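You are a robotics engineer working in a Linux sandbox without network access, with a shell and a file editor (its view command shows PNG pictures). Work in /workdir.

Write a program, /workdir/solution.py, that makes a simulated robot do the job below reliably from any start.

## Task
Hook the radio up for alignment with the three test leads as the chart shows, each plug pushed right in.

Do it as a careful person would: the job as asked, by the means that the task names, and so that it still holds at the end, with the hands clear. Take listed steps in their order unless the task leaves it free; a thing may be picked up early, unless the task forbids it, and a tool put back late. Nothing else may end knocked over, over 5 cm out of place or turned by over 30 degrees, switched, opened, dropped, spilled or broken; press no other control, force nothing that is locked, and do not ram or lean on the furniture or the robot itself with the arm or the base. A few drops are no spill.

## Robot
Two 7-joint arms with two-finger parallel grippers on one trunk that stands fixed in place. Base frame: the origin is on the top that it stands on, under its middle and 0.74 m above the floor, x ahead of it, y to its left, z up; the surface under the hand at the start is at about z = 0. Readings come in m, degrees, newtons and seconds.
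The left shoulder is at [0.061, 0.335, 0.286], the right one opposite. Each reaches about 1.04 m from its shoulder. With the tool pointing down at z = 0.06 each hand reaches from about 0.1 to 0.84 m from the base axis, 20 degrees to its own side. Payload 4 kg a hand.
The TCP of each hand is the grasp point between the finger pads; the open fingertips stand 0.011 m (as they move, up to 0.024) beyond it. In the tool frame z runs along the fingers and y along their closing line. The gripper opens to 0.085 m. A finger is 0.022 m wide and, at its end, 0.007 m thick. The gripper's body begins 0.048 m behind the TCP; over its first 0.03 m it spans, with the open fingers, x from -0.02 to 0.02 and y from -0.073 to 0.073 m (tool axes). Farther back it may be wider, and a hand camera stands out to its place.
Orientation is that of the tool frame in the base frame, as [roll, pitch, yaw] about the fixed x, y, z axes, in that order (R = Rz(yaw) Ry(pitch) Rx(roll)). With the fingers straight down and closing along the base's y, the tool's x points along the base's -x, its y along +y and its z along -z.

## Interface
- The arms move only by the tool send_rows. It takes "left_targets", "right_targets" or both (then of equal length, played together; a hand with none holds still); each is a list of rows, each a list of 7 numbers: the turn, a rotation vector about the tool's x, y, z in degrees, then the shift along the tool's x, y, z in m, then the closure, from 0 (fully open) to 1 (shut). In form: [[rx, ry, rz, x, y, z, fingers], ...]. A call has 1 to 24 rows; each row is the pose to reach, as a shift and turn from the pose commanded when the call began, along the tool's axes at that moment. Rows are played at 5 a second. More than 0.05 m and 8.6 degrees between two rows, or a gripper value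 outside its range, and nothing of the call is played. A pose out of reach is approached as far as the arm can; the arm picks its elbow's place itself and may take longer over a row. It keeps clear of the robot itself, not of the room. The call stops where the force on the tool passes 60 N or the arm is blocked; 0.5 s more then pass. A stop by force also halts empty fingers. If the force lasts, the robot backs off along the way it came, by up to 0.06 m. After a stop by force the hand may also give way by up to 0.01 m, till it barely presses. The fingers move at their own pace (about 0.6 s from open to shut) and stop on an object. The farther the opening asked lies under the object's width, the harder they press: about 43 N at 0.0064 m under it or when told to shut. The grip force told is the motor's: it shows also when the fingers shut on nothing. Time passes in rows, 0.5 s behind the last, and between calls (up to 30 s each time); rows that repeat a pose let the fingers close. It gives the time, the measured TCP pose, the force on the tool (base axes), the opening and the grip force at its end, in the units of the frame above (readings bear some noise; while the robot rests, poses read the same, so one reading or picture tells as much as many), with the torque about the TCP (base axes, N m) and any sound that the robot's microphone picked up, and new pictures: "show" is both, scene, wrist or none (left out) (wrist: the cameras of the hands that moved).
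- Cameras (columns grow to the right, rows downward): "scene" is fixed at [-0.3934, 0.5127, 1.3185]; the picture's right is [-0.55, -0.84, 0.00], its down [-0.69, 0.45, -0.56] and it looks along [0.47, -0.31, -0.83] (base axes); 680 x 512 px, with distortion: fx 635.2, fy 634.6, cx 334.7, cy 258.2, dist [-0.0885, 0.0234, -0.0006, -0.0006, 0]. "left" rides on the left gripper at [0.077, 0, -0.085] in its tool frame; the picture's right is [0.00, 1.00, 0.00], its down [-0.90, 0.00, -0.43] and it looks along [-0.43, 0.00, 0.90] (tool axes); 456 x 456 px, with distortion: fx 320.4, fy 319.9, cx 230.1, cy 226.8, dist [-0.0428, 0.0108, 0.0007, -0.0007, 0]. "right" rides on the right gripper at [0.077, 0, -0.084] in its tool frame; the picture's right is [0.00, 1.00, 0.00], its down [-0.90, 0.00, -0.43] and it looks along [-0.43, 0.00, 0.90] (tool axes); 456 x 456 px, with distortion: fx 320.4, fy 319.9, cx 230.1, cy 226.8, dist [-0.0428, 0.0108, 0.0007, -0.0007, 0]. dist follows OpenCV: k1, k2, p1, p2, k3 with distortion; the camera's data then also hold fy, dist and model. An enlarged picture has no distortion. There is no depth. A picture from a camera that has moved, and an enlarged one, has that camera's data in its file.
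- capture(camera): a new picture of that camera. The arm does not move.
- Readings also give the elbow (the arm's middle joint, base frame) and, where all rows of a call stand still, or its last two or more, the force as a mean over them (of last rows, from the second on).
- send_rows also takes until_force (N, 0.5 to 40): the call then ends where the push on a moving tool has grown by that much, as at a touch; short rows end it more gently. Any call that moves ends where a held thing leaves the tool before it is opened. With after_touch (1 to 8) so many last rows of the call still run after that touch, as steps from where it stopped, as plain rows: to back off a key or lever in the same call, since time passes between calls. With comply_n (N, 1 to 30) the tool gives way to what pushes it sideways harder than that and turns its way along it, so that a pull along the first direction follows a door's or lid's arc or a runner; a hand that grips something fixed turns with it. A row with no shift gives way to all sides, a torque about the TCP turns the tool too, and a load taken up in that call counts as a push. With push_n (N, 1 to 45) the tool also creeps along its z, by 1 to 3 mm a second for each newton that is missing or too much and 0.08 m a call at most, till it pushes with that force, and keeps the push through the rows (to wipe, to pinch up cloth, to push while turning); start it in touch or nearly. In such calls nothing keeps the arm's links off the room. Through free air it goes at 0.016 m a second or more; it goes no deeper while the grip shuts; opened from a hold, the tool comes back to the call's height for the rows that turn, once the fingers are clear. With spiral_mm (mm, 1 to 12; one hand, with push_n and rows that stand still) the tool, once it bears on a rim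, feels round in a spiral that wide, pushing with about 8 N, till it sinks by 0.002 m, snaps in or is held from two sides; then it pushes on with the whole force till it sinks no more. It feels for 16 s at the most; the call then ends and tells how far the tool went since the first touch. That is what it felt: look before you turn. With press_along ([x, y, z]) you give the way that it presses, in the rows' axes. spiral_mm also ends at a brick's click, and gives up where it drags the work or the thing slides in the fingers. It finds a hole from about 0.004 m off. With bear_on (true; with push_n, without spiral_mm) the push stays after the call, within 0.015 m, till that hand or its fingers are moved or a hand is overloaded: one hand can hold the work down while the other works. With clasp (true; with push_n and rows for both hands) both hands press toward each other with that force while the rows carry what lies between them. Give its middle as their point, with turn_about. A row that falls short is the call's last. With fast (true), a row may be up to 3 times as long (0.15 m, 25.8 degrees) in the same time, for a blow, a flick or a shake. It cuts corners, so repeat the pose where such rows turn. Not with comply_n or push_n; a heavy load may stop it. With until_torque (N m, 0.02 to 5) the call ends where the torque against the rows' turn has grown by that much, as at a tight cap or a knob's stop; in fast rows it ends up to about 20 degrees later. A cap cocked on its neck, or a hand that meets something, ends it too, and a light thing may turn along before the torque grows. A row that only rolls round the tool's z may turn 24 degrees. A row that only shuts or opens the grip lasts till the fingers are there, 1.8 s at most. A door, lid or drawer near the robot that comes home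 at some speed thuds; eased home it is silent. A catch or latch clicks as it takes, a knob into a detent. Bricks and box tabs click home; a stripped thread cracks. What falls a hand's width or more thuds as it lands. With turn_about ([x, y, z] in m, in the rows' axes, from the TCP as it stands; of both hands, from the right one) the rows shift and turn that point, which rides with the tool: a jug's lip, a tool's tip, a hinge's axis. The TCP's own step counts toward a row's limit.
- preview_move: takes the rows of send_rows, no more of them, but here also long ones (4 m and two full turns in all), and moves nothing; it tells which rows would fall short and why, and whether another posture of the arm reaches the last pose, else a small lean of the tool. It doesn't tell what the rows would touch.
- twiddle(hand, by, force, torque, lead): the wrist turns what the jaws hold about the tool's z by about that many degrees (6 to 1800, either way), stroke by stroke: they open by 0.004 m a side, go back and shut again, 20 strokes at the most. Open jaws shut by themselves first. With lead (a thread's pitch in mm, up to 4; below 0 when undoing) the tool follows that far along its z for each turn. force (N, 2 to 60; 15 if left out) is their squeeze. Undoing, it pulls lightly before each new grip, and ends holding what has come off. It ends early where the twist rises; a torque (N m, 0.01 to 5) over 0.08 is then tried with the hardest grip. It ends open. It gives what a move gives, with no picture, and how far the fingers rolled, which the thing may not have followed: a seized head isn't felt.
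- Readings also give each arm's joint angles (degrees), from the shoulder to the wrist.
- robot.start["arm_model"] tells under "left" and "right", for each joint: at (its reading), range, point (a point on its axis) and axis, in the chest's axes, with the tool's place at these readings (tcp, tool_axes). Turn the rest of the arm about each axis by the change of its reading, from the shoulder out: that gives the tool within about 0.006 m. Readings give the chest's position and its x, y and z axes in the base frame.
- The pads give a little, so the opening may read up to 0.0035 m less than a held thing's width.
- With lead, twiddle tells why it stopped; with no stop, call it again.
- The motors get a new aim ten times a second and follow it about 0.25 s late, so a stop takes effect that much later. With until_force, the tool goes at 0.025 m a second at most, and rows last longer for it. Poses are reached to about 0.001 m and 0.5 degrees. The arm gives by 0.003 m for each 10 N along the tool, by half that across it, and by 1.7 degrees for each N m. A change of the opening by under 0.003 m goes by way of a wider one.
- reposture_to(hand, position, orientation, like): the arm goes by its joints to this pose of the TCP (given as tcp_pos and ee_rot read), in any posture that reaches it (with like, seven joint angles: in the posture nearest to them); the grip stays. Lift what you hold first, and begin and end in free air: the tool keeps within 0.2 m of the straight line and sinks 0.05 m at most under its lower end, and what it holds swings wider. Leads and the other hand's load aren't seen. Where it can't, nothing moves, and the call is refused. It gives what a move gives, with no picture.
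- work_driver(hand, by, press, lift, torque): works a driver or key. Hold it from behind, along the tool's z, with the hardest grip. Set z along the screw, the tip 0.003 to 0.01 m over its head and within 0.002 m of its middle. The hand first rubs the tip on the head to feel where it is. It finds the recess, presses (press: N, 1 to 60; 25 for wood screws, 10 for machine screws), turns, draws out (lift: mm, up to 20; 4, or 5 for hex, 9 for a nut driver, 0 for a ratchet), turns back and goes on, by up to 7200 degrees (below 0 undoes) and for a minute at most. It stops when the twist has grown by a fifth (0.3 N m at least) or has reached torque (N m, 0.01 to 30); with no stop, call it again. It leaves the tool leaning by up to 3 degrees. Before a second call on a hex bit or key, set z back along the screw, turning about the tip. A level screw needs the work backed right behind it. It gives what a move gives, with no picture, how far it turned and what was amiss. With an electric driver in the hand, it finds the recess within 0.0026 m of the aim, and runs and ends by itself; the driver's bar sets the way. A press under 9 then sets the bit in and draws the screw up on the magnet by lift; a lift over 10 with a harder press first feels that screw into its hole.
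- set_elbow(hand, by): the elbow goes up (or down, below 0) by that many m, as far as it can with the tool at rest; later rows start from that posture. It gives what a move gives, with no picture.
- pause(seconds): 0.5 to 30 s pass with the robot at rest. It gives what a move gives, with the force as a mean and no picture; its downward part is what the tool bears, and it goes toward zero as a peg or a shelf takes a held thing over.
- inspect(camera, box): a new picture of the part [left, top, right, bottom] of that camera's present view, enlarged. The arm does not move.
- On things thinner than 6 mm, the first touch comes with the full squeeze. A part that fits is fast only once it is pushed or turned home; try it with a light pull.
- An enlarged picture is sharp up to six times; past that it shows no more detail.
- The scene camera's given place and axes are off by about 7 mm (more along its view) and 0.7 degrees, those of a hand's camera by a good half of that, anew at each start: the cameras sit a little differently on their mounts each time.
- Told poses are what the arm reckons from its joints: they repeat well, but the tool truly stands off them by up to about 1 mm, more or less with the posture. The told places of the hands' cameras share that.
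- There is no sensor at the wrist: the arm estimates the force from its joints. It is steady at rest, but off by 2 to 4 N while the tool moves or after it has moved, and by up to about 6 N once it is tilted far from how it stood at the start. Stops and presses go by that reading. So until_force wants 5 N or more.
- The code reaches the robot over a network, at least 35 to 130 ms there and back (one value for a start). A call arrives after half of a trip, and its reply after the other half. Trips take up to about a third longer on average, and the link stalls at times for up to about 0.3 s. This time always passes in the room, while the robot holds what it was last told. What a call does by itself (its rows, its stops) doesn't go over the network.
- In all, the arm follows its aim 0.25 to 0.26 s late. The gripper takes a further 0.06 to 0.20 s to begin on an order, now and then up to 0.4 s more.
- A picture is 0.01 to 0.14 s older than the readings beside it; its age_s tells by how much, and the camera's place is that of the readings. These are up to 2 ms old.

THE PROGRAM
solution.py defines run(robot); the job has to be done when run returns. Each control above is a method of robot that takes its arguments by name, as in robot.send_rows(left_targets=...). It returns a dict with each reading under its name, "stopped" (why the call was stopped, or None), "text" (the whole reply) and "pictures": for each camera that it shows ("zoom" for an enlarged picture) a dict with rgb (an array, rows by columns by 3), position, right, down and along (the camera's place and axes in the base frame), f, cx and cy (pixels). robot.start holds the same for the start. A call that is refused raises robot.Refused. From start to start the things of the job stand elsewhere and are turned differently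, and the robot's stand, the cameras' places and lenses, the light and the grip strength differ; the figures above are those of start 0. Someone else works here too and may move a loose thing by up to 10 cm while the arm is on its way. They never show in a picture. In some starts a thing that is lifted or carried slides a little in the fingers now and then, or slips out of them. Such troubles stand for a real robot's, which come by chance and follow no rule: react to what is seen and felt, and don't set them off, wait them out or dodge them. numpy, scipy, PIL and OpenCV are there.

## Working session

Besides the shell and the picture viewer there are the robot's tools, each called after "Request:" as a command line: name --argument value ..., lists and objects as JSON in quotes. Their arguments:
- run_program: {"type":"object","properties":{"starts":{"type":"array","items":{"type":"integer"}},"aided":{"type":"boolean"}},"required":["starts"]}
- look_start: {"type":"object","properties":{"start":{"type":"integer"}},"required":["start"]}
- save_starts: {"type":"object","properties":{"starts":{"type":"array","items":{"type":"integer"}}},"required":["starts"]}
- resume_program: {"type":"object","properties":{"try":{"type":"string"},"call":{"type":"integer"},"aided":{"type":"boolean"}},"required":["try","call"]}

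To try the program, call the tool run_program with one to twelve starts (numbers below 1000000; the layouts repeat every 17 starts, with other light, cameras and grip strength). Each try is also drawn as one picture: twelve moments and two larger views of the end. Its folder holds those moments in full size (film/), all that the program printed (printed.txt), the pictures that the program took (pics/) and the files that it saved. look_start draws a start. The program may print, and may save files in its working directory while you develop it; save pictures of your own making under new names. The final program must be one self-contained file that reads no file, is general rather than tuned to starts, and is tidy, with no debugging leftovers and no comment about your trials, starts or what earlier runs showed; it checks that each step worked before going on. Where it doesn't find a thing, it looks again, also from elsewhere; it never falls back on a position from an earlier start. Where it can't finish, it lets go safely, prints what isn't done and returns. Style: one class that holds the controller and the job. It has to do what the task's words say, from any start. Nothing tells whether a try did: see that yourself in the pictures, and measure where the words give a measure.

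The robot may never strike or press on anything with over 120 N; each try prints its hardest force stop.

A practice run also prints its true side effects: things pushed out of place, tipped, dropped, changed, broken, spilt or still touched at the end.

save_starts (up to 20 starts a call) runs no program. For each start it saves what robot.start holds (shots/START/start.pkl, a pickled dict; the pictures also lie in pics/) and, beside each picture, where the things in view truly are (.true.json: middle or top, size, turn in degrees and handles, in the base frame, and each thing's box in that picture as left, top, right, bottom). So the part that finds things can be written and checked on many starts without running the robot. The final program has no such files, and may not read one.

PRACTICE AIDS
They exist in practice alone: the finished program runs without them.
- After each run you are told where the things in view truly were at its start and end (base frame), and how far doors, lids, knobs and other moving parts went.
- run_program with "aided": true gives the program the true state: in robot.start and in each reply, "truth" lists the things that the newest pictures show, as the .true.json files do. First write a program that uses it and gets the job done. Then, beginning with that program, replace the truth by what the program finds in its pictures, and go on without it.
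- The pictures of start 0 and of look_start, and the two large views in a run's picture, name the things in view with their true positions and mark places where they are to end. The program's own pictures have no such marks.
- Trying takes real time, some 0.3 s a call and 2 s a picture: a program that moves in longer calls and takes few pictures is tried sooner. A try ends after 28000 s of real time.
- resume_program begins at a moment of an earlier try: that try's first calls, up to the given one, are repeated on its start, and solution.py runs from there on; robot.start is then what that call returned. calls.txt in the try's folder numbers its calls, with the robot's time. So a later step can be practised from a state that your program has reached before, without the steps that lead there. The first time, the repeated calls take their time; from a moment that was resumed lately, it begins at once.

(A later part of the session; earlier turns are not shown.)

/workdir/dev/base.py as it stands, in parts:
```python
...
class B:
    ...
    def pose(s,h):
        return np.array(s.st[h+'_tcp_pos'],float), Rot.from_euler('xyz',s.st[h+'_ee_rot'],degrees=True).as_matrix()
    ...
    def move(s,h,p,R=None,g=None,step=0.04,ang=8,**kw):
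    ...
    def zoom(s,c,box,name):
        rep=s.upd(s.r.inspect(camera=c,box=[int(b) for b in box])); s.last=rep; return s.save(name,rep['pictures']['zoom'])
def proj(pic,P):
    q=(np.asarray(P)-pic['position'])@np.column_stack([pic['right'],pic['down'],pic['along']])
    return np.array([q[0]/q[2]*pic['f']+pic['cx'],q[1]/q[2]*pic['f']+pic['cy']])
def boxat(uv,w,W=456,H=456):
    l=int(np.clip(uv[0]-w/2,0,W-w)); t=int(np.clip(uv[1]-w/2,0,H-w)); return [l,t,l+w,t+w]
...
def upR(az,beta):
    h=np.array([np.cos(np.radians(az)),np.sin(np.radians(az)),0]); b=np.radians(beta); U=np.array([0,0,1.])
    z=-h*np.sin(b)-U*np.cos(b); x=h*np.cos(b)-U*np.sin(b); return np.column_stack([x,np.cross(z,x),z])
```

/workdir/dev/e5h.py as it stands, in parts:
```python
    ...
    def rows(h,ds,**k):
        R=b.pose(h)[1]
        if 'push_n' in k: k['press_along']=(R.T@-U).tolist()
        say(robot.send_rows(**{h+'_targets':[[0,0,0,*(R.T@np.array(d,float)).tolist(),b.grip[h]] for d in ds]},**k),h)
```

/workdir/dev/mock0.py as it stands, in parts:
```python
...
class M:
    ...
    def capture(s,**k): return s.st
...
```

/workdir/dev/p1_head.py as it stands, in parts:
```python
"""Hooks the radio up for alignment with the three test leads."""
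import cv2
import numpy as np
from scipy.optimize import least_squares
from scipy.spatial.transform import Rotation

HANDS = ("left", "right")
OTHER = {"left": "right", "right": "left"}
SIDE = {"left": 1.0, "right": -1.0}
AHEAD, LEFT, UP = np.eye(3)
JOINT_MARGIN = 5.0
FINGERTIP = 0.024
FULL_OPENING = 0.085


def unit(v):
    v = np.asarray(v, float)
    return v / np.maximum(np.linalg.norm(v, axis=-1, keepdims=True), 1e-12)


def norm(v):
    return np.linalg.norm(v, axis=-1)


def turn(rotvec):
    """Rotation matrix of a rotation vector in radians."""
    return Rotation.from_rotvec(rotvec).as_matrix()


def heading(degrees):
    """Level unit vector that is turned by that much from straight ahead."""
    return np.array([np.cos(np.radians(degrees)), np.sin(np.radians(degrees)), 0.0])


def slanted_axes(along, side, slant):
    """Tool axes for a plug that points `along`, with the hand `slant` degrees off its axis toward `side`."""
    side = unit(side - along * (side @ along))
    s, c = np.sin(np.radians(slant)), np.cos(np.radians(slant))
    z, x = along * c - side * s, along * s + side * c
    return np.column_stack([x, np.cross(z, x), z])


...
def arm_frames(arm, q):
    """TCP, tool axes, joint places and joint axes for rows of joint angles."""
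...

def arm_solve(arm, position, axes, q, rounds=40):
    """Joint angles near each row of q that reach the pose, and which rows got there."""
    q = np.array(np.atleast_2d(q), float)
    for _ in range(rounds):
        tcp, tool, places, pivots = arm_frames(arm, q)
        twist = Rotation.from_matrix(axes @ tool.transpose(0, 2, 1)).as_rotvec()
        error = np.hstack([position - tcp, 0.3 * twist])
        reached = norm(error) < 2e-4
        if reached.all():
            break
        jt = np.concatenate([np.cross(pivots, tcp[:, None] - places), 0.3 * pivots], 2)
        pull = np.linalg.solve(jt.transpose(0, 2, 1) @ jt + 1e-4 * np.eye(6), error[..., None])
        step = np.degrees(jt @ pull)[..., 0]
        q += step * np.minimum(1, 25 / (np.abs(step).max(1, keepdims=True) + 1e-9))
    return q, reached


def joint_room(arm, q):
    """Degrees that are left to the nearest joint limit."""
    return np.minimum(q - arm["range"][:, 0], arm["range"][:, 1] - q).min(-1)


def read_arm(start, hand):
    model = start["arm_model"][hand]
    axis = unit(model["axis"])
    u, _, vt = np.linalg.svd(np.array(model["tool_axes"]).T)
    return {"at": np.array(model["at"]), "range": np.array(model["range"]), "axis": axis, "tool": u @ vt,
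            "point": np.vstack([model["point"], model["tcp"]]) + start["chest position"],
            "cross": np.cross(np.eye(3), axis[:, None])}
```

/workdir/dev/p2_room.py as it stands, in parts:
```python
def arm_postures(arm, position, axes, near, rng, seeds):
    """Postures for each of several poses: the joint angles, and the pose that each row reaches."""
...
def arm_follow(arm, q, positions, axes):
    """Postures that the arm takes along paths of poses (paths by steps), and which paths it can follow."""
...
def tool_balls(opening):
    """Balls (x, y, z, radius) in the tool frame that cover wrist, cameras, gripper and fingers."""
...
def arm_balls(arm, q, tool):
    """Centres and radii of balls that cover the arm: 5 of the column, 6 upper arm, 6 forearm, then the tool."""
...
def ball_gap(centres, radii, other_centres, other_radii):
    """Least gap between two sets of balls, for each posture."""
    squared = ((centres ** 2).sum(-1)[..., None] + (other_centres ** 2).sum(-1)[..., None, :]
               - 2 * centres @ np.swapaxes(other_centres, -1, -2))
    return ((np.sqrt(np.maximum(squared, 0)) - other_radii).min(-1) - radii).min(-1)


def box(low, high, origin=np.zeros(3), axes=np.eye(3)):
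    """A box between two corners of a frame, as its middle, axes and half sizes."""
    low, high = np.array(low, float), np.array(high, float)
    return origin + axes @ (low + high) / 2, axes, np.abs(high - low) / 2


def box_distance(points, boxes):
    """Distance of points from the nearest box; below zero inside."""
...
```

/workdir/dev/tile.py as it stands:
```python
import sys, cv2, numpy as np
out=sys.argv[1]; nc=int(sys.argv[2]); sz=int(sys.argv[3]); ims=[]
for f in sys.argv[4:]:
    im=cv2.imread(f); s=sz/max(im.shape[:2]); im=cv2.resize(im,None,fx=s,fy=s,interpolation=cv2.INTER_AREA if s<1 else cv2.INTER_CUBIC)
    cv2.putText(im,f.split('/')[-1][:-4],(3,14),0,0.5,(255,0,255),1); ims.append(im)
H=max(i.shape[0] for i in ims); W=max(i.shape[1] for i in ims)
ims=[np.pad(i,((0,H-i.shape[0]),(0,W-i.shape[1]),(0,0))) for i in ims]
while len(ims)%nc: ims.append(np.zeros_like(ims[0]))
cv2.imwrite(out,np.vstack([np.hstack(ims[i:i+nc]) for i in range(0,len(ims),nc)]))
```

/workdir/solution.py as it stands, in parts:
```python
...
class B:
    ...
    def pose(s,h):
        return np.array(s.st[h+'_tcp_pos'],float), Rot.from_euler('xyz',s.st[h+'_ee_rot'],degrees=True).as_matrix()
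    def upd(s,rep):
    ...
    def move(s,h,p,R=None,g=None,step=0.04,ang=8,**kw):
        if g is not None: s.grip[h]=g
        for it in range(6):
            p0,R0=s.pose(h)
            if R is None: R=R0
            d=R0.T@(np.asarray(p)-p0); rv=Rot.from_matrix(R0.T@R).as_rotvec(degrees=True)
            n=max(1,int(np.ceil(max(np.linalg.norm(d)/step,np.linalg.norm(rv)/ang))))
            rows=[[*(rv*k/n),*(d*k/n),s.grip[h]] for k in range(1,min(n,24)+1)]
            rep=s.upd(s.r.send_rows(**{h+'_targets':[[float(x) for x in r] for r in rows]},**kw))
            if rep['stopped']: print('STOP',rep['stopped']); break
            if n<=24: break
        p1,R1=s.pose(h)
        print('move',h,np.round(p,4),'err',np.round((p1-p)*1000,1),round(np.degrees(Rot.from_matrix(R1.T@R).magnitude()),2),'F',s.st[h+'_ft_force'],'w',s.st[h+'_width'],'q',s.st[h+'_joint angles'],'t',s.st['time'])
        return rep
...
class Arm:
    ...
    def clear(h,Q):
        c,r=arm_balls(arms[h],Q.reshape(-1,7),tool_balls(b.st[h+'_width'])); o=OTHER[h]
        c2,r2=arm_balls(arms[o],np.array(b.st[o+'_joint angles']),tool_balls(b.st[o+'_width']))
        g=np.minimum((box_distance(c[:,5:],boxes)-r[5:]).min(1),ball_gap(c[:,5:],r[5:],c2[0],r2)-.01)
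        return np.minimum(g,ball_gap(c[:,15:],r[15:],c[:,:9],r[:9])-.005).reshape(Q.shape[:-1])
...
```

View /workdir/dev/v.png

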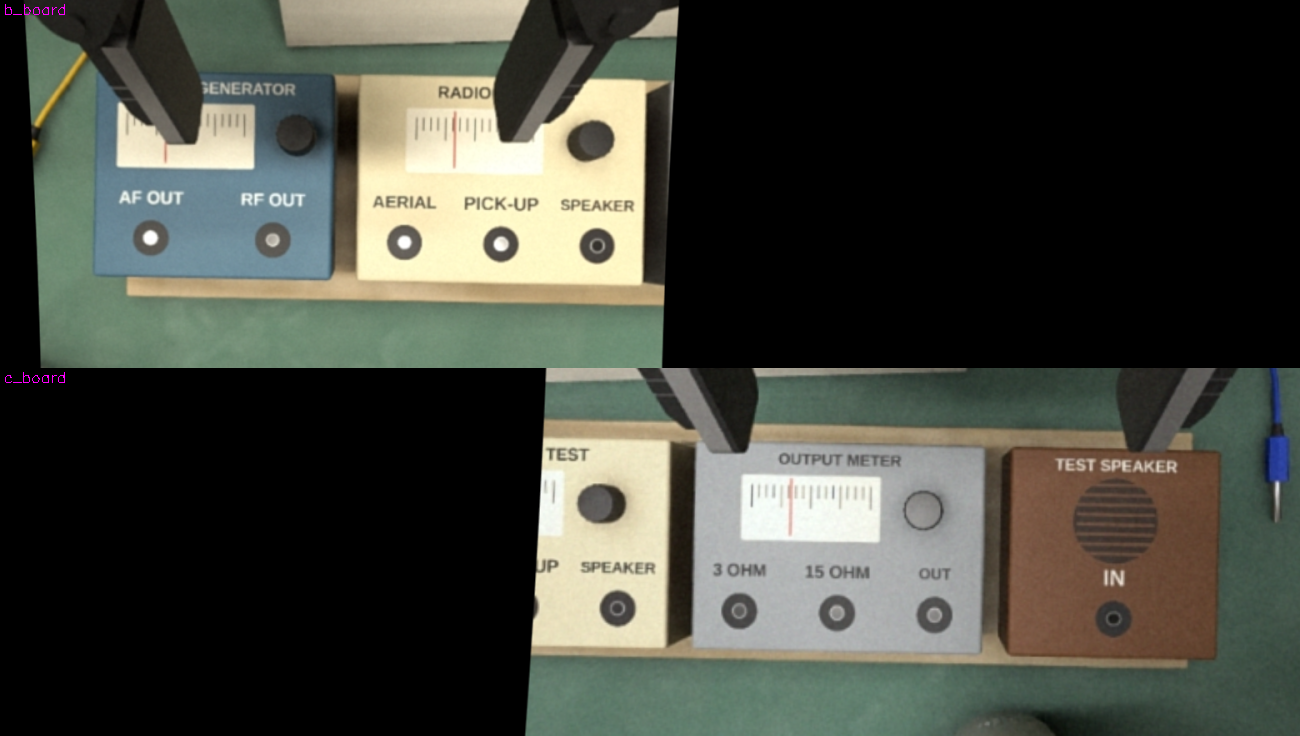

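Request:
resume_program --try "008_start0" --call 36 --aided true

```text
start 0: the program ran to its end; ended at 112 s after 26 calls; force stops 0; side effects: tr yellow a is still touched; tr yellow b is still touched; picture: runs/009_start0/film.png
truly, at the start (base frame, m): red test lead middle [0.27, 0.414, 0.003]; red plug middle [0.16, 0.415, 0.007], turned -88.0 degrees; red plug middle [0.162, 0.36, 0.007], turned -88.0 degrees; yellow test lead middle [0.376, 0.29, 0.003]; yellow plug middle [0.282, 0.374, 0.007], turned -120.0 degrees; yellow plug middle [0.254, 0.326, 0.007], turned -119.0 degrees; blue test lead middle [0.402, -0.556, 0.003]; blue plug middle [0.279, -0.527, 0.007], turned -91.0 degrees; blue plug middle [0.278, -0.582, 0.007], turned -91.0 degrees; signal generator middle [0.239, 0.155, 0.046], turned -91.0 degrees; hook-up chart middle [0.446, -0.091, 0.133], turned -89.0 degrees; portable radio middle [0.234, -0.025, 0.046], turned -91.0 degrees; output meter middle [0.229, -0.22, 0.046], turned -91.0 degrees; test board middle [0.232, -0.113, 0.006], turned -91.0 degrees; test speaker middle [0.225, -0.39, 0.04], turned -91.0 degrees
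truly, at the end (base frame, m): red test lead middle [0.27, 0.414, 0.003]; red plug middle [0.16, 0.415, 0.007], turned -88.0 degrees; red plug middle [0.162, 0.36, 0.007], turned -88.0 degrees; yellow test lead middle [0.258, -0.145, 0.177]; yellow plug middle [0.193, -0.083, 0.11], turned 140.0 degrees; yellow plug middle [0.255, -0.185, 0.211], turned 42.0 degrees; blue test lead middle [0.402, -0.556, 0.003]; blue plug middle [0.279, -0.527, 0.007], turned -91.0 degrees; blue plug middle [0.278, -0.582, 0.007], turned -91.0 degrees; portable radio middle [0.234, -0.025, 0.046], turned -91.0 degrees; test board middle [0.232, -0.113, 0.006], turned -91.0 degrees; output meter middle [0.229, -0.22, 0.046], turned -91.0 degrees; hook-up chart middle [0.446, -0.091, 0.133], turned -89.0 degrees; signal generator middle [0.239, 0.155, 0.046], turned -91.0 degrees; test speaker middle [0.225, -0.39, 0.04], turned -91.0 degrees
rp right 0.097 [-10.  14.  -7. 114. -32.  79. -43.] -> [  5.  13. -14. 113. -31.  71. -54.] dq 0.5 dt 2.2 None
   > 66.4 [0.2778, -0.0952, 0.2618] [180.0, 35.0, -49.9] F [0.9, 0.0, -1.5] w 0.0851 None []
   > 67.1 [0.2778, -0.0952, 0.2618] [180.0, 35.0, -50.0] F [0.8, -0.1, -1.8] w 0.0851 None []
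   > 67.9 [0.2778, -0.0952, 0.2618] [180.0, 35.0, -50.0] F [1.2, 0.3, -2.0] w 0.0851 None []
   > 68.6 [0.2778, -0.0952, 0.2618] [180.0, 35.0, -50.0] F [1.2, 0.0, -2.1] w 0.0851 None []
   > 69.5 [0.2787, -0.0959, 0.2617] [180.0, 35.0, -49.9] F [0.7, 0.1, -2.1] w 0.0851 None []
   > 70.2 [0.2785, -0.0959, 0.2616] [180.0, 35.0, -50.0] F [0.5, 0.2, -2.1] w 0.0851 None []
    90.8 [([0.214, -0.015, 0.493], 1, 161.0), ([0.215, -0.049, 0.176], 2, 31.0)]
move right [ 0.2233 -0.0589  0.2021] err [ 0.2  0.4 -0.7] 0.18 F [0.8, -1.7, -1.5] w 0.0851 q [10.4, 15.6, -18.6, 124.5, -36.9, 54.7, -53.1] t 93.3
move right [ 0.2233 -0.0589  0.2021] err [0.3 0.1 0.6] 0.1 F [1.8, -0.3, -1.2] w 0.0143 q [10.3, 15.4, -18.6, 124.4, -36.8, 54.8, -53.2] t 94.6
    94.6 [([0.214, -0.015, 0.493], 1, 161.0), ([0.216, -0.049, 0.176], 2, 31.0)]
carry left 71 37 37 0.053 [ 19.   5. -17. 114. -36.  69. -70.]
   dq 0.7 100.3
    100.3 [([0.191, 0.007, 0.272], 1, 141.0), ([0.216, -0.049, 0.176], 2, 32.0)]
carry right 90 50 50 0.053 [  2.   2. -11. 122. -19.  67. -53.]
   dq 0.3 105.8
    105.8 [([0.191, 0.007, 0.273], 1, 141.0), ([0.255, -0.185, 0.211], 13, 42.0)]
carry left 68 24 24 0.032 [ 30.  31. -22. 119. -44.  36. -61.]
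   dq 5.3 111.3
    111.3 [([0.193, -0.083, 0.11], 1, 140.0), ([0.255, -0.185, 0.211], 13, 42.0)]
```

```bash
cd /workdir/runs; cd $(ls -d 0* | tail -1); tail -2 calls.txt; python3 /workdir/dev/tile.py /workdir/dev/v.png 4 400 cz.png f.png fz.png gz.png
```

```text
61 111.6 s inspect
62 111.7 s capture
```

View /workdir/dev/v.png

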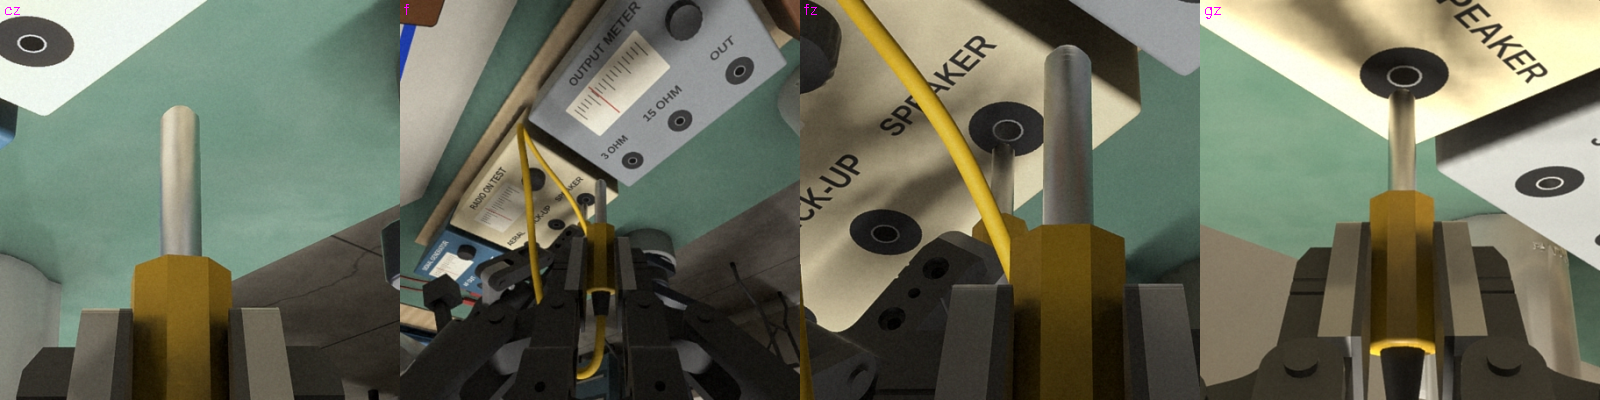

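```bash
cd /workdir; cp dev/e5h.py dev/e6.py; cat >> dev/e6.py <<'E'
    h='left'; p0,R=b.pose(h); s=np.array([0.193,-0.083,0.068])
    def z(n):
        p=robot.capture(camera='left')['pictures']['left']; b.zoom('left',boxat(proj(p,s+U*.02),130),n)
        print('      ',[(t['centre'],t.get('tilt')) for t in b.last['truth'] if t['name']=='yellow plug'][:1])
    b.move('right',np.array([.27,-.19,.2]),upR(-45,35))
    for k in range(14):
        rows(h,[-U*.0015,-U*.003,-U*.003,-U*.003])
        if b.st['left_ft_force'][2]>25: break
    z('a')
    rows(h,[U*.002*k for k in range(1,4)]); rows(h,[U*.002*k for k in range(1,3)]); rows(h,[U*.002*k for k in range(1,3)])
    b.move(h,p0,R,step=.003); z('b')
    b.move(h,p0+heading(50)*.0028-U*.003,R)
    rows(h,[[0,0,0]]*5,push_n=20,spiral_mm=5); z('c')
    p1=b.pose(h)[0]; b.move(h,[p1[0],p1[1],p0[2]],R,step=.003); z('d')
    tip=np.array([-0.0046,0,0.0229])+R.T@-U*.046; R2=upR(50,39)
    b.move(h,p0+R@tip-R2@tip-U*.003+heading(140)*.001,R2)
    rows(h,[[0,0,0]]*5,push_n=20,spiral_mm=5); z('e')
E
cat dev/base.py dev/p1_head.py dev/p2_room.py dev/e6.py > solution.py
```

```text
(no output)
```

Request:
resume_program --try "009_start0" --call 62 --aided true

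```text
start 0: the program ran to its end; ended at 169 s after 34 calls; force stops 0; side effects: tr yellow a is still touched; tr yellow b is still touched; picture: runs/010_start0/film.png
truly, at the start (base frame, m): red test lead middle [0.27, 0.414, 0.003]; red plug middle [0.16, 0.415, 0.007], turned -88.0 degrees; red plug middle [0.162, 0.36, 0.007], turned -88.0 degrees; yellow test lead middle [0.376, 0.29, 0.003]; yellow plug middle [0.282, 0.374, 0.007], turned -120.0 degrees; yellow plug middle [0.254, 0.326, 0.007], turned -119.0 degrees; blue test lead middle [0.402, -0.556, 0.003]; blue plug middle [0.279, -0.527, 0.007], turned -91.0 degrees; blue plug middle [0.278, -0.582, 0.007], turned -91.0 degrees; signal generator middle [0.239, 0.155, 0.046], turned -91.0 degrees; hook-up chart middle [0.446, -0.091, 0.133], turned -89.0 degrees; portable radio middle [0.234, -0.025, 0.046], turned -91.0 degrees; output meter middle [0.229, -0.22, 0.046], turned -91.0 degrees; test board middle [0.232, -0.113, 0.006], turned -91.0 degrees; test speaker middle [0.225, -0.39, 0.04], turned -91.0 degrees
truly, at the end (base frame, m): red test lead middle [0.27, 0.414, 0.003]; red plug middle [0.16, 0.415, 0.007], turned -88.0 degrees; red plug middle [0.162, 0.36, 0.007], turned -88.0 degrees; yellow test lead middle [0.256, -0.145, 0.138]; yellow plug middle [0.182, -0.08, 0.074], turned 141.0 degrees; yellow plug middle [0.261, -0.181, 0.174], turned 38.0 degrees; blue test lead middle [0.402, -0.556, 0.003]; blue plug middle [0.279, -0.527, 0.007], turned -91.0 degrees; blue plug middle [0.278, -0.582, 0.007], turned -91.0 degrees; portable radio middle [0.228, -0.024, 0.046], turned -95.0 degrees; test board middle [0.232, -0.113, 0.006], turned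 -91.0 degrees; output meter middle [0.23, -0.22, 0.046], turned -91.0 degrees; hook-up chart middle [0.446, -0.091, 0.133], turned -89.0 degrees; signal generator middle [0.239, 0.155, 0.046], turned -91.0 degrees; test speaker middle [0.225, -0.39, 0.04], turned -91.0 degrees
0.7] w 0.014 None []
   > 120.7 [0.2025, -0.0718, 0.1202] [179.9, 35.8, 49.4] F [-3.2, -1.7, 1.2] w 0.014 None []
   > 122.1 [0.2025, -0.0718, 0.1173] [179.9, 35.8, 49.4] F [-1.3, -1.5, 3.1] w 0.014 None []
   > 123.4 [0.2028, -0.0716, 0.1158] [179.9, 35.9, 49.5] F [-2.8, -2.4, 5.7] w 0.014 None []
   > 124.8 [0.2029, -0.0714, 0.114] [180.0, 36.0, 49.5] F [-2.7, -1.4, 9.3] w 0.014 None []
   > 126.1 [0.2031, -0.0715, 0.1107] [179.9, 35.9, 49.4] F [-1.5, -1.2, 8.0] w 0.014 None []
   > 127.5 [0.2031, -0.0712, 0.1078] [179.9, 35.9, 49.4] F [-0.7, -1.3, 6.7] w 0.014 None []
   > 128.8 [0.2032, -0.0714, 0.1048] [179.9, 35.9, 49.4] F [-2.1, 0.2, 8.0] w 0.014 None ['heard: snap']
   > 130.2 [0.2032, -0.0715, 0.1032] [179.9, 36.0, 49.3] F [-2.3, 0.9, 11.9] w 0.014 None []
   > 131.5 [0.2033, -0.0714, 0.1032] [179.9, 36.1, 49.3] F [-1.7, 1.7, 16.9] w 0.014 None []
       [([0.193, -0.084, 0.074], 1)]
   > 132.9 [0.2033, -0.0714, 0.1032] [179.9, 35.9, 49.4] F [-1.4, -1.9, 5.3] w 0.014 None []
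   > 134.0 [0.2033, -0.0714, 0.1033] [180.0, 35.6, 49.6] F [-0.9, -3.8, -3.6] w 0.014 None []
   > 135.0 [0.2023, -0.0703, 0.1043] [-179.7, 35.2, 49.8] F [-0.1, -1.2, -10.7] w 0.014 None []
move left [ 0.2033 -0.0707  0.1365] err [1.5 1.1 0.8] 0.37 F [1.3, 3.9, -15.9] w 0.0136 q [33.1, 29.8, -16.4, 118.7, -47.5, 37.7, -57.1] t 137.7
       [([0.193, -0.084, 0.108], 10)]
move left [ 0.2051 -0.0686  0.1335] err [-1.1 -1.9  2. ] 0.22 F [0.2, -1.3, -10.7] w 0.0136 q [33.1, 30.3, -16.4, 118.5, -47.5, 37.9, -56.9] t 138.6
   > 147.3 [0.2019, -0.0738, 0.1036] [-179.6, 36.3, 49.3] F [-0.7, 1.9, -4.4] w 0.014 stopped in row 5 (left hand): it sank and bears again, or is held from two sides; the commanded pose is now the measured one ['the left tool went since the first touch: [-0.0008, -0.0019, -0.0011]', 'stopped in row 5 (left hand): it sank and bears again, or is held from two sides; the commanded pose is now the measured one']
       [([0.191, -0.086, 0.074], 1)]
move left [ 0.2019 -0.0738  0.1365] err [-0.1  0.1 -2.4] 0.27 F [1.4, 2.1, -14.8] w 0.014 q [34.1, 30.5, -16.2, 118.2, -47.2, 37.6, -58.0] t 150.2
       [([0.19, -0.088, 0.104], 8)]
move left [ 0.2051 -0.0669  0.1322] err [-1.8 -2.5  2.4] 0.66 F [-2.9, -4.0, -9.9] w 0.014 q [28.4, 32.0, -19.5, 120.3, -52.5, 37.2, -49.8] t 151.1
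   > 168.8 [0.1936, -0.0664, 0.1031] [-179.9, 39.8, 50.1] F [4.2, 0.3, 9.1] w 0.014 None ['the left tool went since the first touch: [-0.0083, 0.0053, -0.0012]']
       [([0.182, -0.08, 0.074], 1)]
```

```bash
cd /workdir/runs; cd $(ls -d 0* | tail -1); head -20 printed.txt | cut -c1-120; python3 /workdir/dev/tile.py /workdir/dev/v.png 5 300 a.png b.png c.png d.png e.png
```

```text
move right [ 0.27 -0.19  0.2 ] err [ 0.5 -0.7 -0.1] 0.55 F [0.8, 0.2, -2.5] w 0.0143 q [-4.3, 17.7, -7.6, 120.7, -25.5, 
   > 114.0 [0.2033, -0.0707, 0.1337] [180.0, 35.2, 49.6] F [-0.3, 0.5, -1.6] w 0.014 None []
   > 115.3 [0.2031, -0.071, 0.1319] [180.0, 35.4, 49.6] F [-1.5, 0.8, 0.1] w 0.014 None []
   > 116.7 [0.2023, -0.0721, 0.1283] [179.9, 35.7, 49.4] F [-1.8, -2.0, -0.3] w 0.014 None []
   > 118.0 [0.2024, -0.072, 0.1255] [179.9, 35.7, 49.4] F [-2.7, -3.3, -2.0] w 0.014 None []
   > 119.4 [0.2024, -0.0719, 0.1227] [179.9, 35.7, 49.5] F [-1.4, -2.3, 0.7] w 0.014 None []
   > 120.7 [0.2025, -0.0718, 0.1202] [179.9, 35.8, 49.4] F [-3.2, -1.7, 1.2] w 0.014 None []
   > 122.1 [0.2025, -0.0718, 0.1173] [179.9, 35.8, 49.4] F [-1.3, -1.5, 3.1] w 0.014 None []
   > 123.4 [0.2028, -0.0716, 0.1158] [179.9, 35.9, 49.5] F [-2.8, -2.4, 5.7] w 0.014 None []
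   > 124.8 [0.2029, -0.0714, 0.114] [180.0, 36.0, 49.5] F [-2.7, -1.4, 9.3] w 0.014 None []
   > 126.1 [0.2031, -0.0715, 0.1107] [179.9, 35.9, 49.4] F [-1.5, -1.2, 8.0] w 0.014 None []
   > 127.5 [0.2031, -0.0712, 0.1078] [179.9, 35.9, 49.4] F [-0.7, -1.3, 6.7] w 0.014 None []
   > 128.8 [0.2032, -0.0714, 0.1048] [179.9, 35.9, 49.4] F [-2.1, 0.2, 8.0] w 0.014 None ['heard: snap']
   > 130.2 [0.2032, -0.0715, 0.1032] [179.9, 36.0, 49.3] F [-2.3, 0.9, 11.9] w 0.014 None []
   > 131.5 [0.2033, -0.0714, 0.1032] [179.9, 36.1, 49.3] F [-1.7, 1.7, 16.9] w 0.014 None []
       [([0.193, -0.084, 0.074], 1)]
   > 132.9 [0.2033, -0.0714, 0.1032] [179.9, 35.9, 49.4] F [-1.4, -1.9, 5.3] w 0.014 None []
   > 134.0 [0.2033, -0.0714, 0.1033] [180.0, 35.6, 49.6] F [-0.9, -3.8, -3.6] w 0.014 None []
   > 135.0 [0.2023, -0.0703, 0.1043] [-179.7, 35.2, 49.8] F [-0.1, -1.2, -10.7] w 0.014 None []
move left [ 0.2033 -0.0707  0.1365] err [1.5 1.1 0.8] 0.37 F [1.3, 3.9, -15.9] w 0.0136 q [33.1, 29.8, -16.4, 118.7, -47
```

View /workdir/dev/v.png

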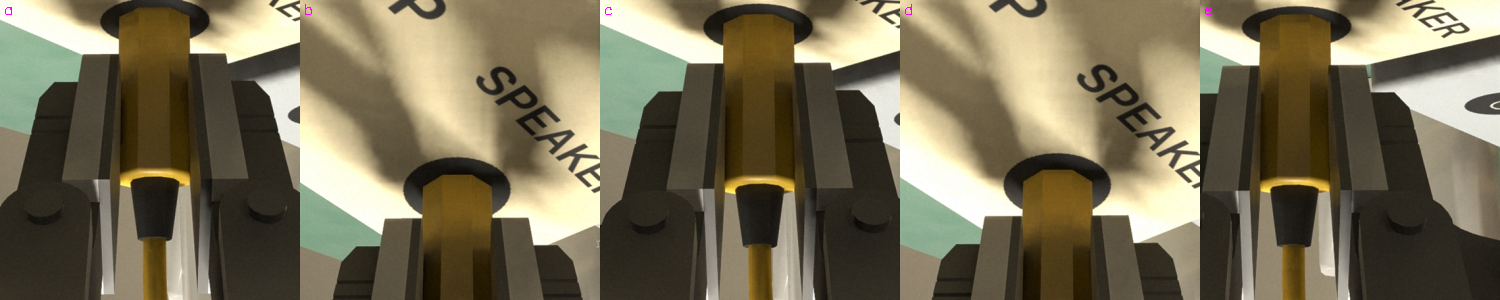

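```bash
cd /workdir; cp dev/e5h.py dev/e6.py; cat >> dev/e6.py <<'E'
    h='left'; p0,R=b.pose(h); s=np.array([0.193,-0.083,0.068]); p0=np.array([0.2022,-0.0722,0.137])
    for a,o in [(50,1.5),(50,2.3),(50,3),(230,1.5),(230,2.3),(230,3),(140,2),(140,3),(320,2),(320,3),(320,4.5)]:
        p=p0+heading(a)*o/1000; rows(h,[p-b.pose(h)[0]]); print('##',a,o,((b.pose(h)[0]-p0)*1000).round(1))
        rows(h,[-U*.001*k for k in range(1,13)]+[-U*.012]*2); print('##      ',((b.pose(h)[0]-p0)*1000).round(1),b.st['left_ft_force'])
        rows(h,[U*.003*k for k in range(1,5)])
    rep=robot.capture(camera='left'); print('##',[(t['centre'],t.get('tilt')) for t in rep['truth'] if t['name'] in('yellow plug','portable radio')])
E
cat dev/base.py dev/p1_head.py dev/p2_room.py dev/e6.py | sed "s/print('   >'.*; b.upd(rep)/b.upd(rep)/" > solution.py
```

```text
(no output)
```

Request:
resume_program --try "009_start0" --call 62 --aided true

```text
start 0: the program ran to its end; ended at 172 s after 34 calls; force stops 0; side effects: tr yellow a is still touched; tr yellow b is still touched; picture: runs/011_start0/film.png
truly, at the start (base frame, m): red test lead middle [0.27, 0.414, 0.003]; red plug middle [0.16, 0.415, 0.007], turned -88.0 degrees; red plug middle [0.162, 0.36, 0.007], turned -88.0 degrees; yellow test lead middle [0.376, 0.29, 0.003]; yellow plug middle [0.282, 0.374, 0.007], turned -120.0 degrees; yellow plug middle [0.254, 0.326, 0.007], turned -119.0 degrees; blue test lead middle [0.402, -0.556, 0.003]; blue plug middle [0.279, -0.527, 0.007], turned -91.0 degrees; blue plug middle [0.278, -0.582, 0.007], turned -91.0 degrees; signal generator middle [0.239, 0.155, 0.046], turned -91.0 degrees; hook-up chart middle [0.446, -0.091, 0.133],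 turned -89.0 degrees; portable radio middle [0.234, -0.025, 0.046], turned -91.0 degrees; output meter middle [0.229, -0.22, 0.046], turned -91.0 degrees; test board middle [0.232, -0.113, 0.006], turned -91.0 degrees; test speaker middle [0.225, -0.39, 0.04], turned -91.0 degrees
truly, at the end (base frame, m): red test lead middle [0.27, 0.414, 0.003]; red plug middle [0.16, 0.415, 0.007], turned -88.0 degrees; red plug middle [0.162, 0.36, 0.007], turned -88.0 degrees; yellow test lead middle [0.258, -0.152, 0.174]; yellow plug middle [0.196, -0.087, 0.108], turned 141.0 degrees; yellow plug middle [0.256, -0.186, 0.211], turned 33.0 degrees; blue test lead middle [0.402, -0.556, 0.003]; blue plug middle [0.279, -0.527, 0.007], turned -91.0 degrees; blue plug middle [0.278, -0.582, 0.007], turned -91.0 degrees; portable radio middle [0.235, -0.025, 0.046], turned -91.0 degrees; test board middle [0.232, -0.113, 0.006], turned -91.0 degrees; output meter middle [0.229, -0.22, 0.046], turned -91.0 degrees; hook-up chart middle [0.446, -0.091, 0.133], turned -89.0 degrees; signal generator middle [0.239, 0.155, 0.046], turned -91.0 degrees; test speaker middle [0.225, -0.39, 0.04], turned -91.0 degrees
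## 50 1.5 [1.  1.7 0.6]
##       [  0.2   0.1 -11. ] [-2.3, -1.5, 0.1]
## 50 2.3 [2.4 1.7 0.6]
##       [ 2.6  2.  -4.5] [-1.1, 3.0, 14.2]
## 50 3 [ 1.9  2.2 -0.2]
##       [ 2.3  1.7 -4.4] [-1.3, 3.6, 18.1]
## 230 1.5 [-0.9 -1.9  0.5]
##       [ -0.5  -1.2 -11.4] [0.2, 1.0, -1.3]
## 230 2.3 [-1.5 -2.4  0.1]
##       [ -0.4  -1.7 -11.9] [1.2, 3.5, -2.0]
## 230 3 [-1.5 -2.  -0.2]
##       [ -0.5  -1.7 -11.6] [2.1, 3.1, -0.6]
## 140 2 [-0.9  2.  -0.2]
##       [ -0.8   0.  -10.9] [1.1, -2.3, 0.3]
## 140 3 [-1.9  0.9  0.2]
##       [ -1.1  -0.1 -11.1] [0.6, -2.0, -0.5]
## 320 2 [ 1.  -1.4  0. ]
##       [ -0.1  -0.8 -11.7] [-2.5, 0.8, -0.8]
## 320 3 [ 1.6 -1.  -0.4]
##       [  0.1  -1.4 -12.3] [-1.9, 3.0, 2.0]
## 320 4.5 [ 3.  -2.7  0.8]
##       [ 3.8 -2.4 -4.4] [-0.2, 3.8, 16.1]
## [([0.196, -0.087, 0.108], 3), ([0.256, -0.186, 0.211], 12), ([0.235, -0.025, 0.046], 0)]
```

```bash
cd /workdir; python3 - <<'E'
s=open('dev/p1_head.py').read()
i=s.index('def unit(v)')
head='''"""Hooks the radio up for alignment with the three test leads.

For each lead, one hand takes a plug off the bench with a slanted grip and lifts it until the other plug hangs
free. The other hand takes that one in the air. Each hand then sets its plug over its socket by sight and pushes it
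in until it snaps home. Lengths are in m, and angles in degrees unless they are rotation vectors.
"""
from collections import namedtuple
from itertools import product

import cv2
import numpy as np
from scipy.optimize import least_squares
from scipy.spatial.transform import Rotation, Slerp

HANDS = ("left", "right")
OTHER = {"left": "right", "right": "left"}
SIDE = {"left": 1.0, "right": -1.0}
AHEAD, LEFT, UP = np.eye(3)

JOINT_MARGIN = 5.0
FINGERTIP = 0.024
FULL_OPENING = 0.085
PLUG_OPENING = 0.034

# Instruments: place along the board (to the left), width and paint.
INSTRUMENTS = {"generator": (0.2675, 0.15, (60, 110, 140)), "radio": (0.0875, 0.18, (245, 232, 185)),
               "meter": (-0.1075, 0.18, (165, 165, 168)), "speaker": (-0.2775, 0.13, (125, 75, 50))}
# Sockets: their instrument, and their place to the left of its middle.
SOCKETS = {"AF OUT": ("generator", 0.037), "RF OUT": ("generator", -0.037),
           "AERIAL": ("radio", 0.058), "PICK-UP": ("radio", 0.0), "SPEAKER": ("radio", -0.058),
           "3 OHM": ("meter", 0.058), "15 OHM": ("meter", 0.0), "OUT": ("meter", -0.058), "IN": ("speaker", 0.0)}
# What the chart shows: for each lead, the socket at its left end and at its right end.
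CHART = {"red": {"left": "RF OUT", "right": "AERIAL"}, "yellow": {"left": "SPEAKER", "right": "15 OHM"},
         "blue": {"left": "OUT", "right": "IN"}}
PANEL_HEIGHT, PANEL_DEPTH, SOCKET_ROW, SOCKET_RADIUS = 0.068, 0.13, -0.04, 0.0104
CHART_WIDTH, CHART_LENGTH, CHART_LEAN = 0.42, 0.305, 30.0

BODY_WIDTH, BODY_LENGTH, BOOT_LENGTH = 0.014, 0.032, 0.010
PIN_LENGTH = {"red": 0.0095, "yellow": 0.030, "blue": 0.030}
PIN_RADIUS = {"red": 0.00275, "yellow": 0.0032, "blue": 0.0032}
LEAD_SPAN = 0.26
HANG_HEIGHT, HANG_DROP = 0.53, 0.335

Plug = namedtuple("Plug", "centre along")
Goal = namedtuple("Goal", "position axes cost then", defaults=(0.0, ()))


class Setback(Exception):
    """A step did not work out."""


'''
open('dev/p1_head.py','w').write(head+s[i:])
E
cat > dev/p4_ctrl.py <<'E'


class HookUp:
    """The controller and the job."""

    def __init__(self, robot):
        self.robot = robot
        self.state = dict(robot.start)
        self.rng = np.random.default_rng(1)
        self.arms = {hand: read_arm(robot.start, hand) for hand in HANDS}
        self.opening = {hand: FULL_OPENING for hand in HANDS}
        self.held = {hand: None for hand in HANDS}
        self.mounts = {}
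        for hand in HANDS:
            tcp, axes = self.pose(hand)
            picture = robot.start["pictures"][hand]
            self.mounts[hand] = axes.T @ (picture["position"] - tcp), axes.T @ picture_axes(picture)
        self.camera_error = {camera: np.zeros(6) for camera in (*HANDS, "scene")}
        self.board = None
        self.chart = None
        self.places = {}
        self.seated = {}
        self.colour = None

    # ------------------------------------------------------------ readings

    def pose(self, hand):
        axes = Rotation.from_euler("xyz", self.state[f"{hand}_ee_rot"], degrees=True).as_matrix()
        return np.array(self.state[f"{hand}_tcp_pos"], float), axes

    def joints(self, hand):
        return np.array(self.state[f"{hand}_joint angles"], float)

    def force(self, hand):
        return np.array(self.state[f"{hand}_ft_force"], float)

    def width(self, hand):
        return self.state[f"{hand}_width"]

    def held_plug(self, hand):
        """The plug in that hand, in the base frame."""
        tcp, axes = self.pose(hand)
        return Plug(tcp + axes @ self.held[hand].centre, axes @ self.held[hand].along)

    def socket(self, name):
        instrument, offset = SOCKETS[name]
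        return placed(self.places[instrument], np.array([SOCKET_ROW, offset, PANEL_HEIGHT]))

    # ------------------------------------------------------------ the room

    def obstacles(self):
        """Boxes for bench, walls, shelf, mast and the things of the job; generous ones for what is not found yet."""
        middle, doubt = (0.0, 0.14) if self.board is None else (self.board[1], 0.0)
        boxes = [box([-1, -2, -1], [2, 2, 0]), box([0.70, -2, -1], [2, 2, 2]), box([0.44, -2, 0.69], [1, 2, 1.3]),
                 box([-2, -2, -1], [2, middle + doubt - 0.635, 2]), box([0, middle + 0.68, 0], [1, 2, 0.05]),
                 box([-0.3, -0.05, 0], [0.06, 0.05, 0.2]), box([-0.4, -0.1, 0.2], [0.0, 0.1, 1.0])]
        if self.board is None:
            boxes.append(box([0.12, -0.5, 0], [0.34, 0.5, 0.09]))
        else:
            boxes.append(box([-0.085, -0.35, 0], [0.085, 0.35, 0.012], *place_frame(self.board)))
        for name, place in self.places.items():
            half = INSTRUMENTS[name][1] / 2
            boxes.append(box([-PANEL_DEPTH / 2, -half, 0], [PANEL_DEPTH / 2, half, PANEL_HEIGHT], *place_frame(place)))
            if name != "speaker":
                boxes.append(box([0.01, 0.008 - half, 0], [0.038, 0.046 - half, 0.081], *place_frame(place)))
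        if self.chart is None:
            boxes.append(box([0, -0.5, 0], [0.1, 0.5, CHART_LENGTH], *chart_frame(np.array([0.32, 0, 0]))))
        else:
            half = CHART_WIDTH / 2 + 0.008
            boxes.append(box([-0.008, -half, 0], [0.03, half, CHART_LENGTH + 0.008], *chart_frame(self.chart)))
            boxes.append(box([0.1, -half, 0], [0.2, half, 0.18], *place_frame(self.chart)))
        for name in self.seated:
            boxes.append(box([-0.009, -0.009, 0], [0.009, 0.009, 0.06], self.socket(name)))
        return boxes

    def arches(self):
        """Boxes round the leads that are in place, which the hands keep out of where they can."""
        ends = [np.array([self.socket(name) for name in pair.values()]) for pair in CHART.values()
                if all(name in self.seated for name in pair.values())]
        return [box(pair.min(0) - [0.02, 0.005, 0], pair.max(0) + [0.02, 0.005, 0.2]) for pair in ends]

    def clearance(self, hand, q):
        """For each posture the least gap to the room and the robot, and the gap to the leads in place."""
        other = OTHER[hand]
        tool = tool_balls(self.width(hand))
        if self.held[hand] is not None:
            tip = self.held[hand].centre + self.held[hand].along * (BODY_LENGTH / 2)
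            tool = np.vstack([tool, [*tip, 0.0]])
        centres, radii = arm_balls(self.arms[hand], q.reshape(-1, 7), tool)
        beside, beside_radii = arm_balls(self.arms[other], self.joints(other), tool_balls(self.width(other)))
        gap = np.min([(box_distance(centres[:, 5:], self.obstacles()) - radii[5:]).min(1),
                      ball_gap(centres[:, 5:], radii[5:], beside[0], beside_radii) - 0.015,
                      ball_gap(centres[:, 16:], radii[16:], centres[:, :9], radii[:9]) - 0.008], 0)
        lead_gap = (box_distance(centres[:, 16:], self.arches()) - radii[16:]).min(1)
        return gap.reshape(q.shape[:-1]), lead_gap.reshape(q.shape[:-1])

    # ------------------------------------------------------------ planning

    def rate(self, hand, q, goals, which):
        """Cost of standing at the goals in these postures; infinite where the moves that follow would fail."""
        arm = self.arms[hand]
        track, followed = q[:, None], np.ones(len(q), bool)
        if len(goals[0].then):
            corners = np.array([[goal.position, *goal.then] for goal in goals])[which]
            legs = np.linspace(corners[:, :-1], corners[:, 1:], 4, axis=2)[:, :, 1:].reshape(len(q), -1, 3)
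            axes = np.array([goal.axes for goal in goals])[which]
            after, followed = arm_follow(arm, q, legs, np.repeat(axes[:, None], legs.shape[1], 1))
            track = np.concatenate([track, after], 1)
        gap, lead_gap = self.clearance(hand, track)
        elbow_height = arm_frames(arm, q)[2][:, 3, 2]
        cost = (np.array([goal.cost for goal in goals])[which]
                + np.maximum(25 - joint_room(arm, track).min(1), 0) ** 2 / 200
                + 40 * np.maximum(0.03 - gap[:, 0], 0) + 40 * np.maximum(0.01 - lead_gap.min(1), 0)
                + 4 * np.maximum(0.62 - elbow_height, 0))
        return np.where(followed & (gap[:, 0] > 0.001) & (gap.min(1) > -0.001), cost, np.inf)

    def postures(self, hand, goals):
        """Postures that serve any of the goals: the joint angles, their goal and their cost."""
        q, which = arm_postures(self.arms[hand], np.array([goal.position for goal in goals]),
                                np.array([goal.axes for goal in goals]), self.joints(hand), self.rng,
                                int(np.clip(600 // len(goals), 6, 80)))
        cost = self.rate(hand, q, goals, which) if len(q) else np.zeros(0)
        usable = np.isfinite(cost)
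        return q[usable], which[usable], cost[usable]

    def plan(self, hand, goals, by_rows, spread):
        """The best of many ways to any of the goals, as its cost, its goal and its postures; None if none is clear.

        Ways run through joint space with one bend. By rows the arm places its elbow itself, so there the postures
        are those that it will take.
        """
        arm, now = self.arms[hand], self.joints(hand)
        q, which, cost = self.postures(hand, goals)
        if not len(q):
            return None
        order = np.argsort(cost + norm(q - now) / 100)
        chosen = np.r_[order[:30], order[(len(order) * self.rng.random(130) ** 3).astype(int)]]
        q, which, cost = q[chosen], which[chosen], cost[chosen]
        scatter = spread * self.rng.random((len(q), 1, 1)) * (np.arange(len(q)) >= 30)[:, None, None]
        share = np.linspace(0, 1, 33)[1:, None]
        bend = 1 - np.abs(2 * share - 1)
        track = now + share * (q - now)[:, None] + bend * scatter * self.rng.normal(0, 25, (len(q), 1, 7))
        followed = joint_room(arm, track).min(1) > min(JOINT_MARGIN, joint_room(arm, now) - 1)
        if by_rows:
            positions, axes = arm_frames(arm, track.reshape(-1, 7))[:2]
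            positions, axes = positions.reshape(len(q), -1, 3), axes.reshape(len(q), -1, 3, 3)
            if self.held[hand] is not None:
                here = arm_frames(arm, now)[0]
                positions = here + share * (positions[:, -1:] - here)
                positions += bend * scatter * self.rng.normal([0, 0, 0.01], 0.015, (len(q), 1, 3))
            track, followed = arm_follow(arm, now, positions, axes)
        track, which, cost = track[followed], which[followed], cost[followed]
        if not len(track):
            return None
        if by_rows:
            cost = self.rate(hand, track[:, -1], goals, which)
        gap, lead_gap = self.clearance(hand, track)
        least = np.minimum(0, self.clearance(hand, now[None])[0] - 0.002 + 0.1 * np.maximum(share[:, 0] - 0.1, 0))
        cost = (cost + norm(np.diff(track, axis=1)).sum(1) / 100 + 60 * np.maximum(0.03 - gap, 0).mean(1)
                + 100 * np.maximum(0.02 - lead_gap, 0).mean(1))
        cost[(gap < least).any(1)] = np.inf
        best = np.argmin(cost)
        if np.isinf(cost[best]):
            return None
        return cost[best], goals[which[best]], np.vstack([now, track[best]])

    # ------------------------------------------------------------ moving

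    def send(self, hand, shifts, twists=None, **options):
        """Plays shifts and turns (rotation vectors), given in the base axes from the present pose."""
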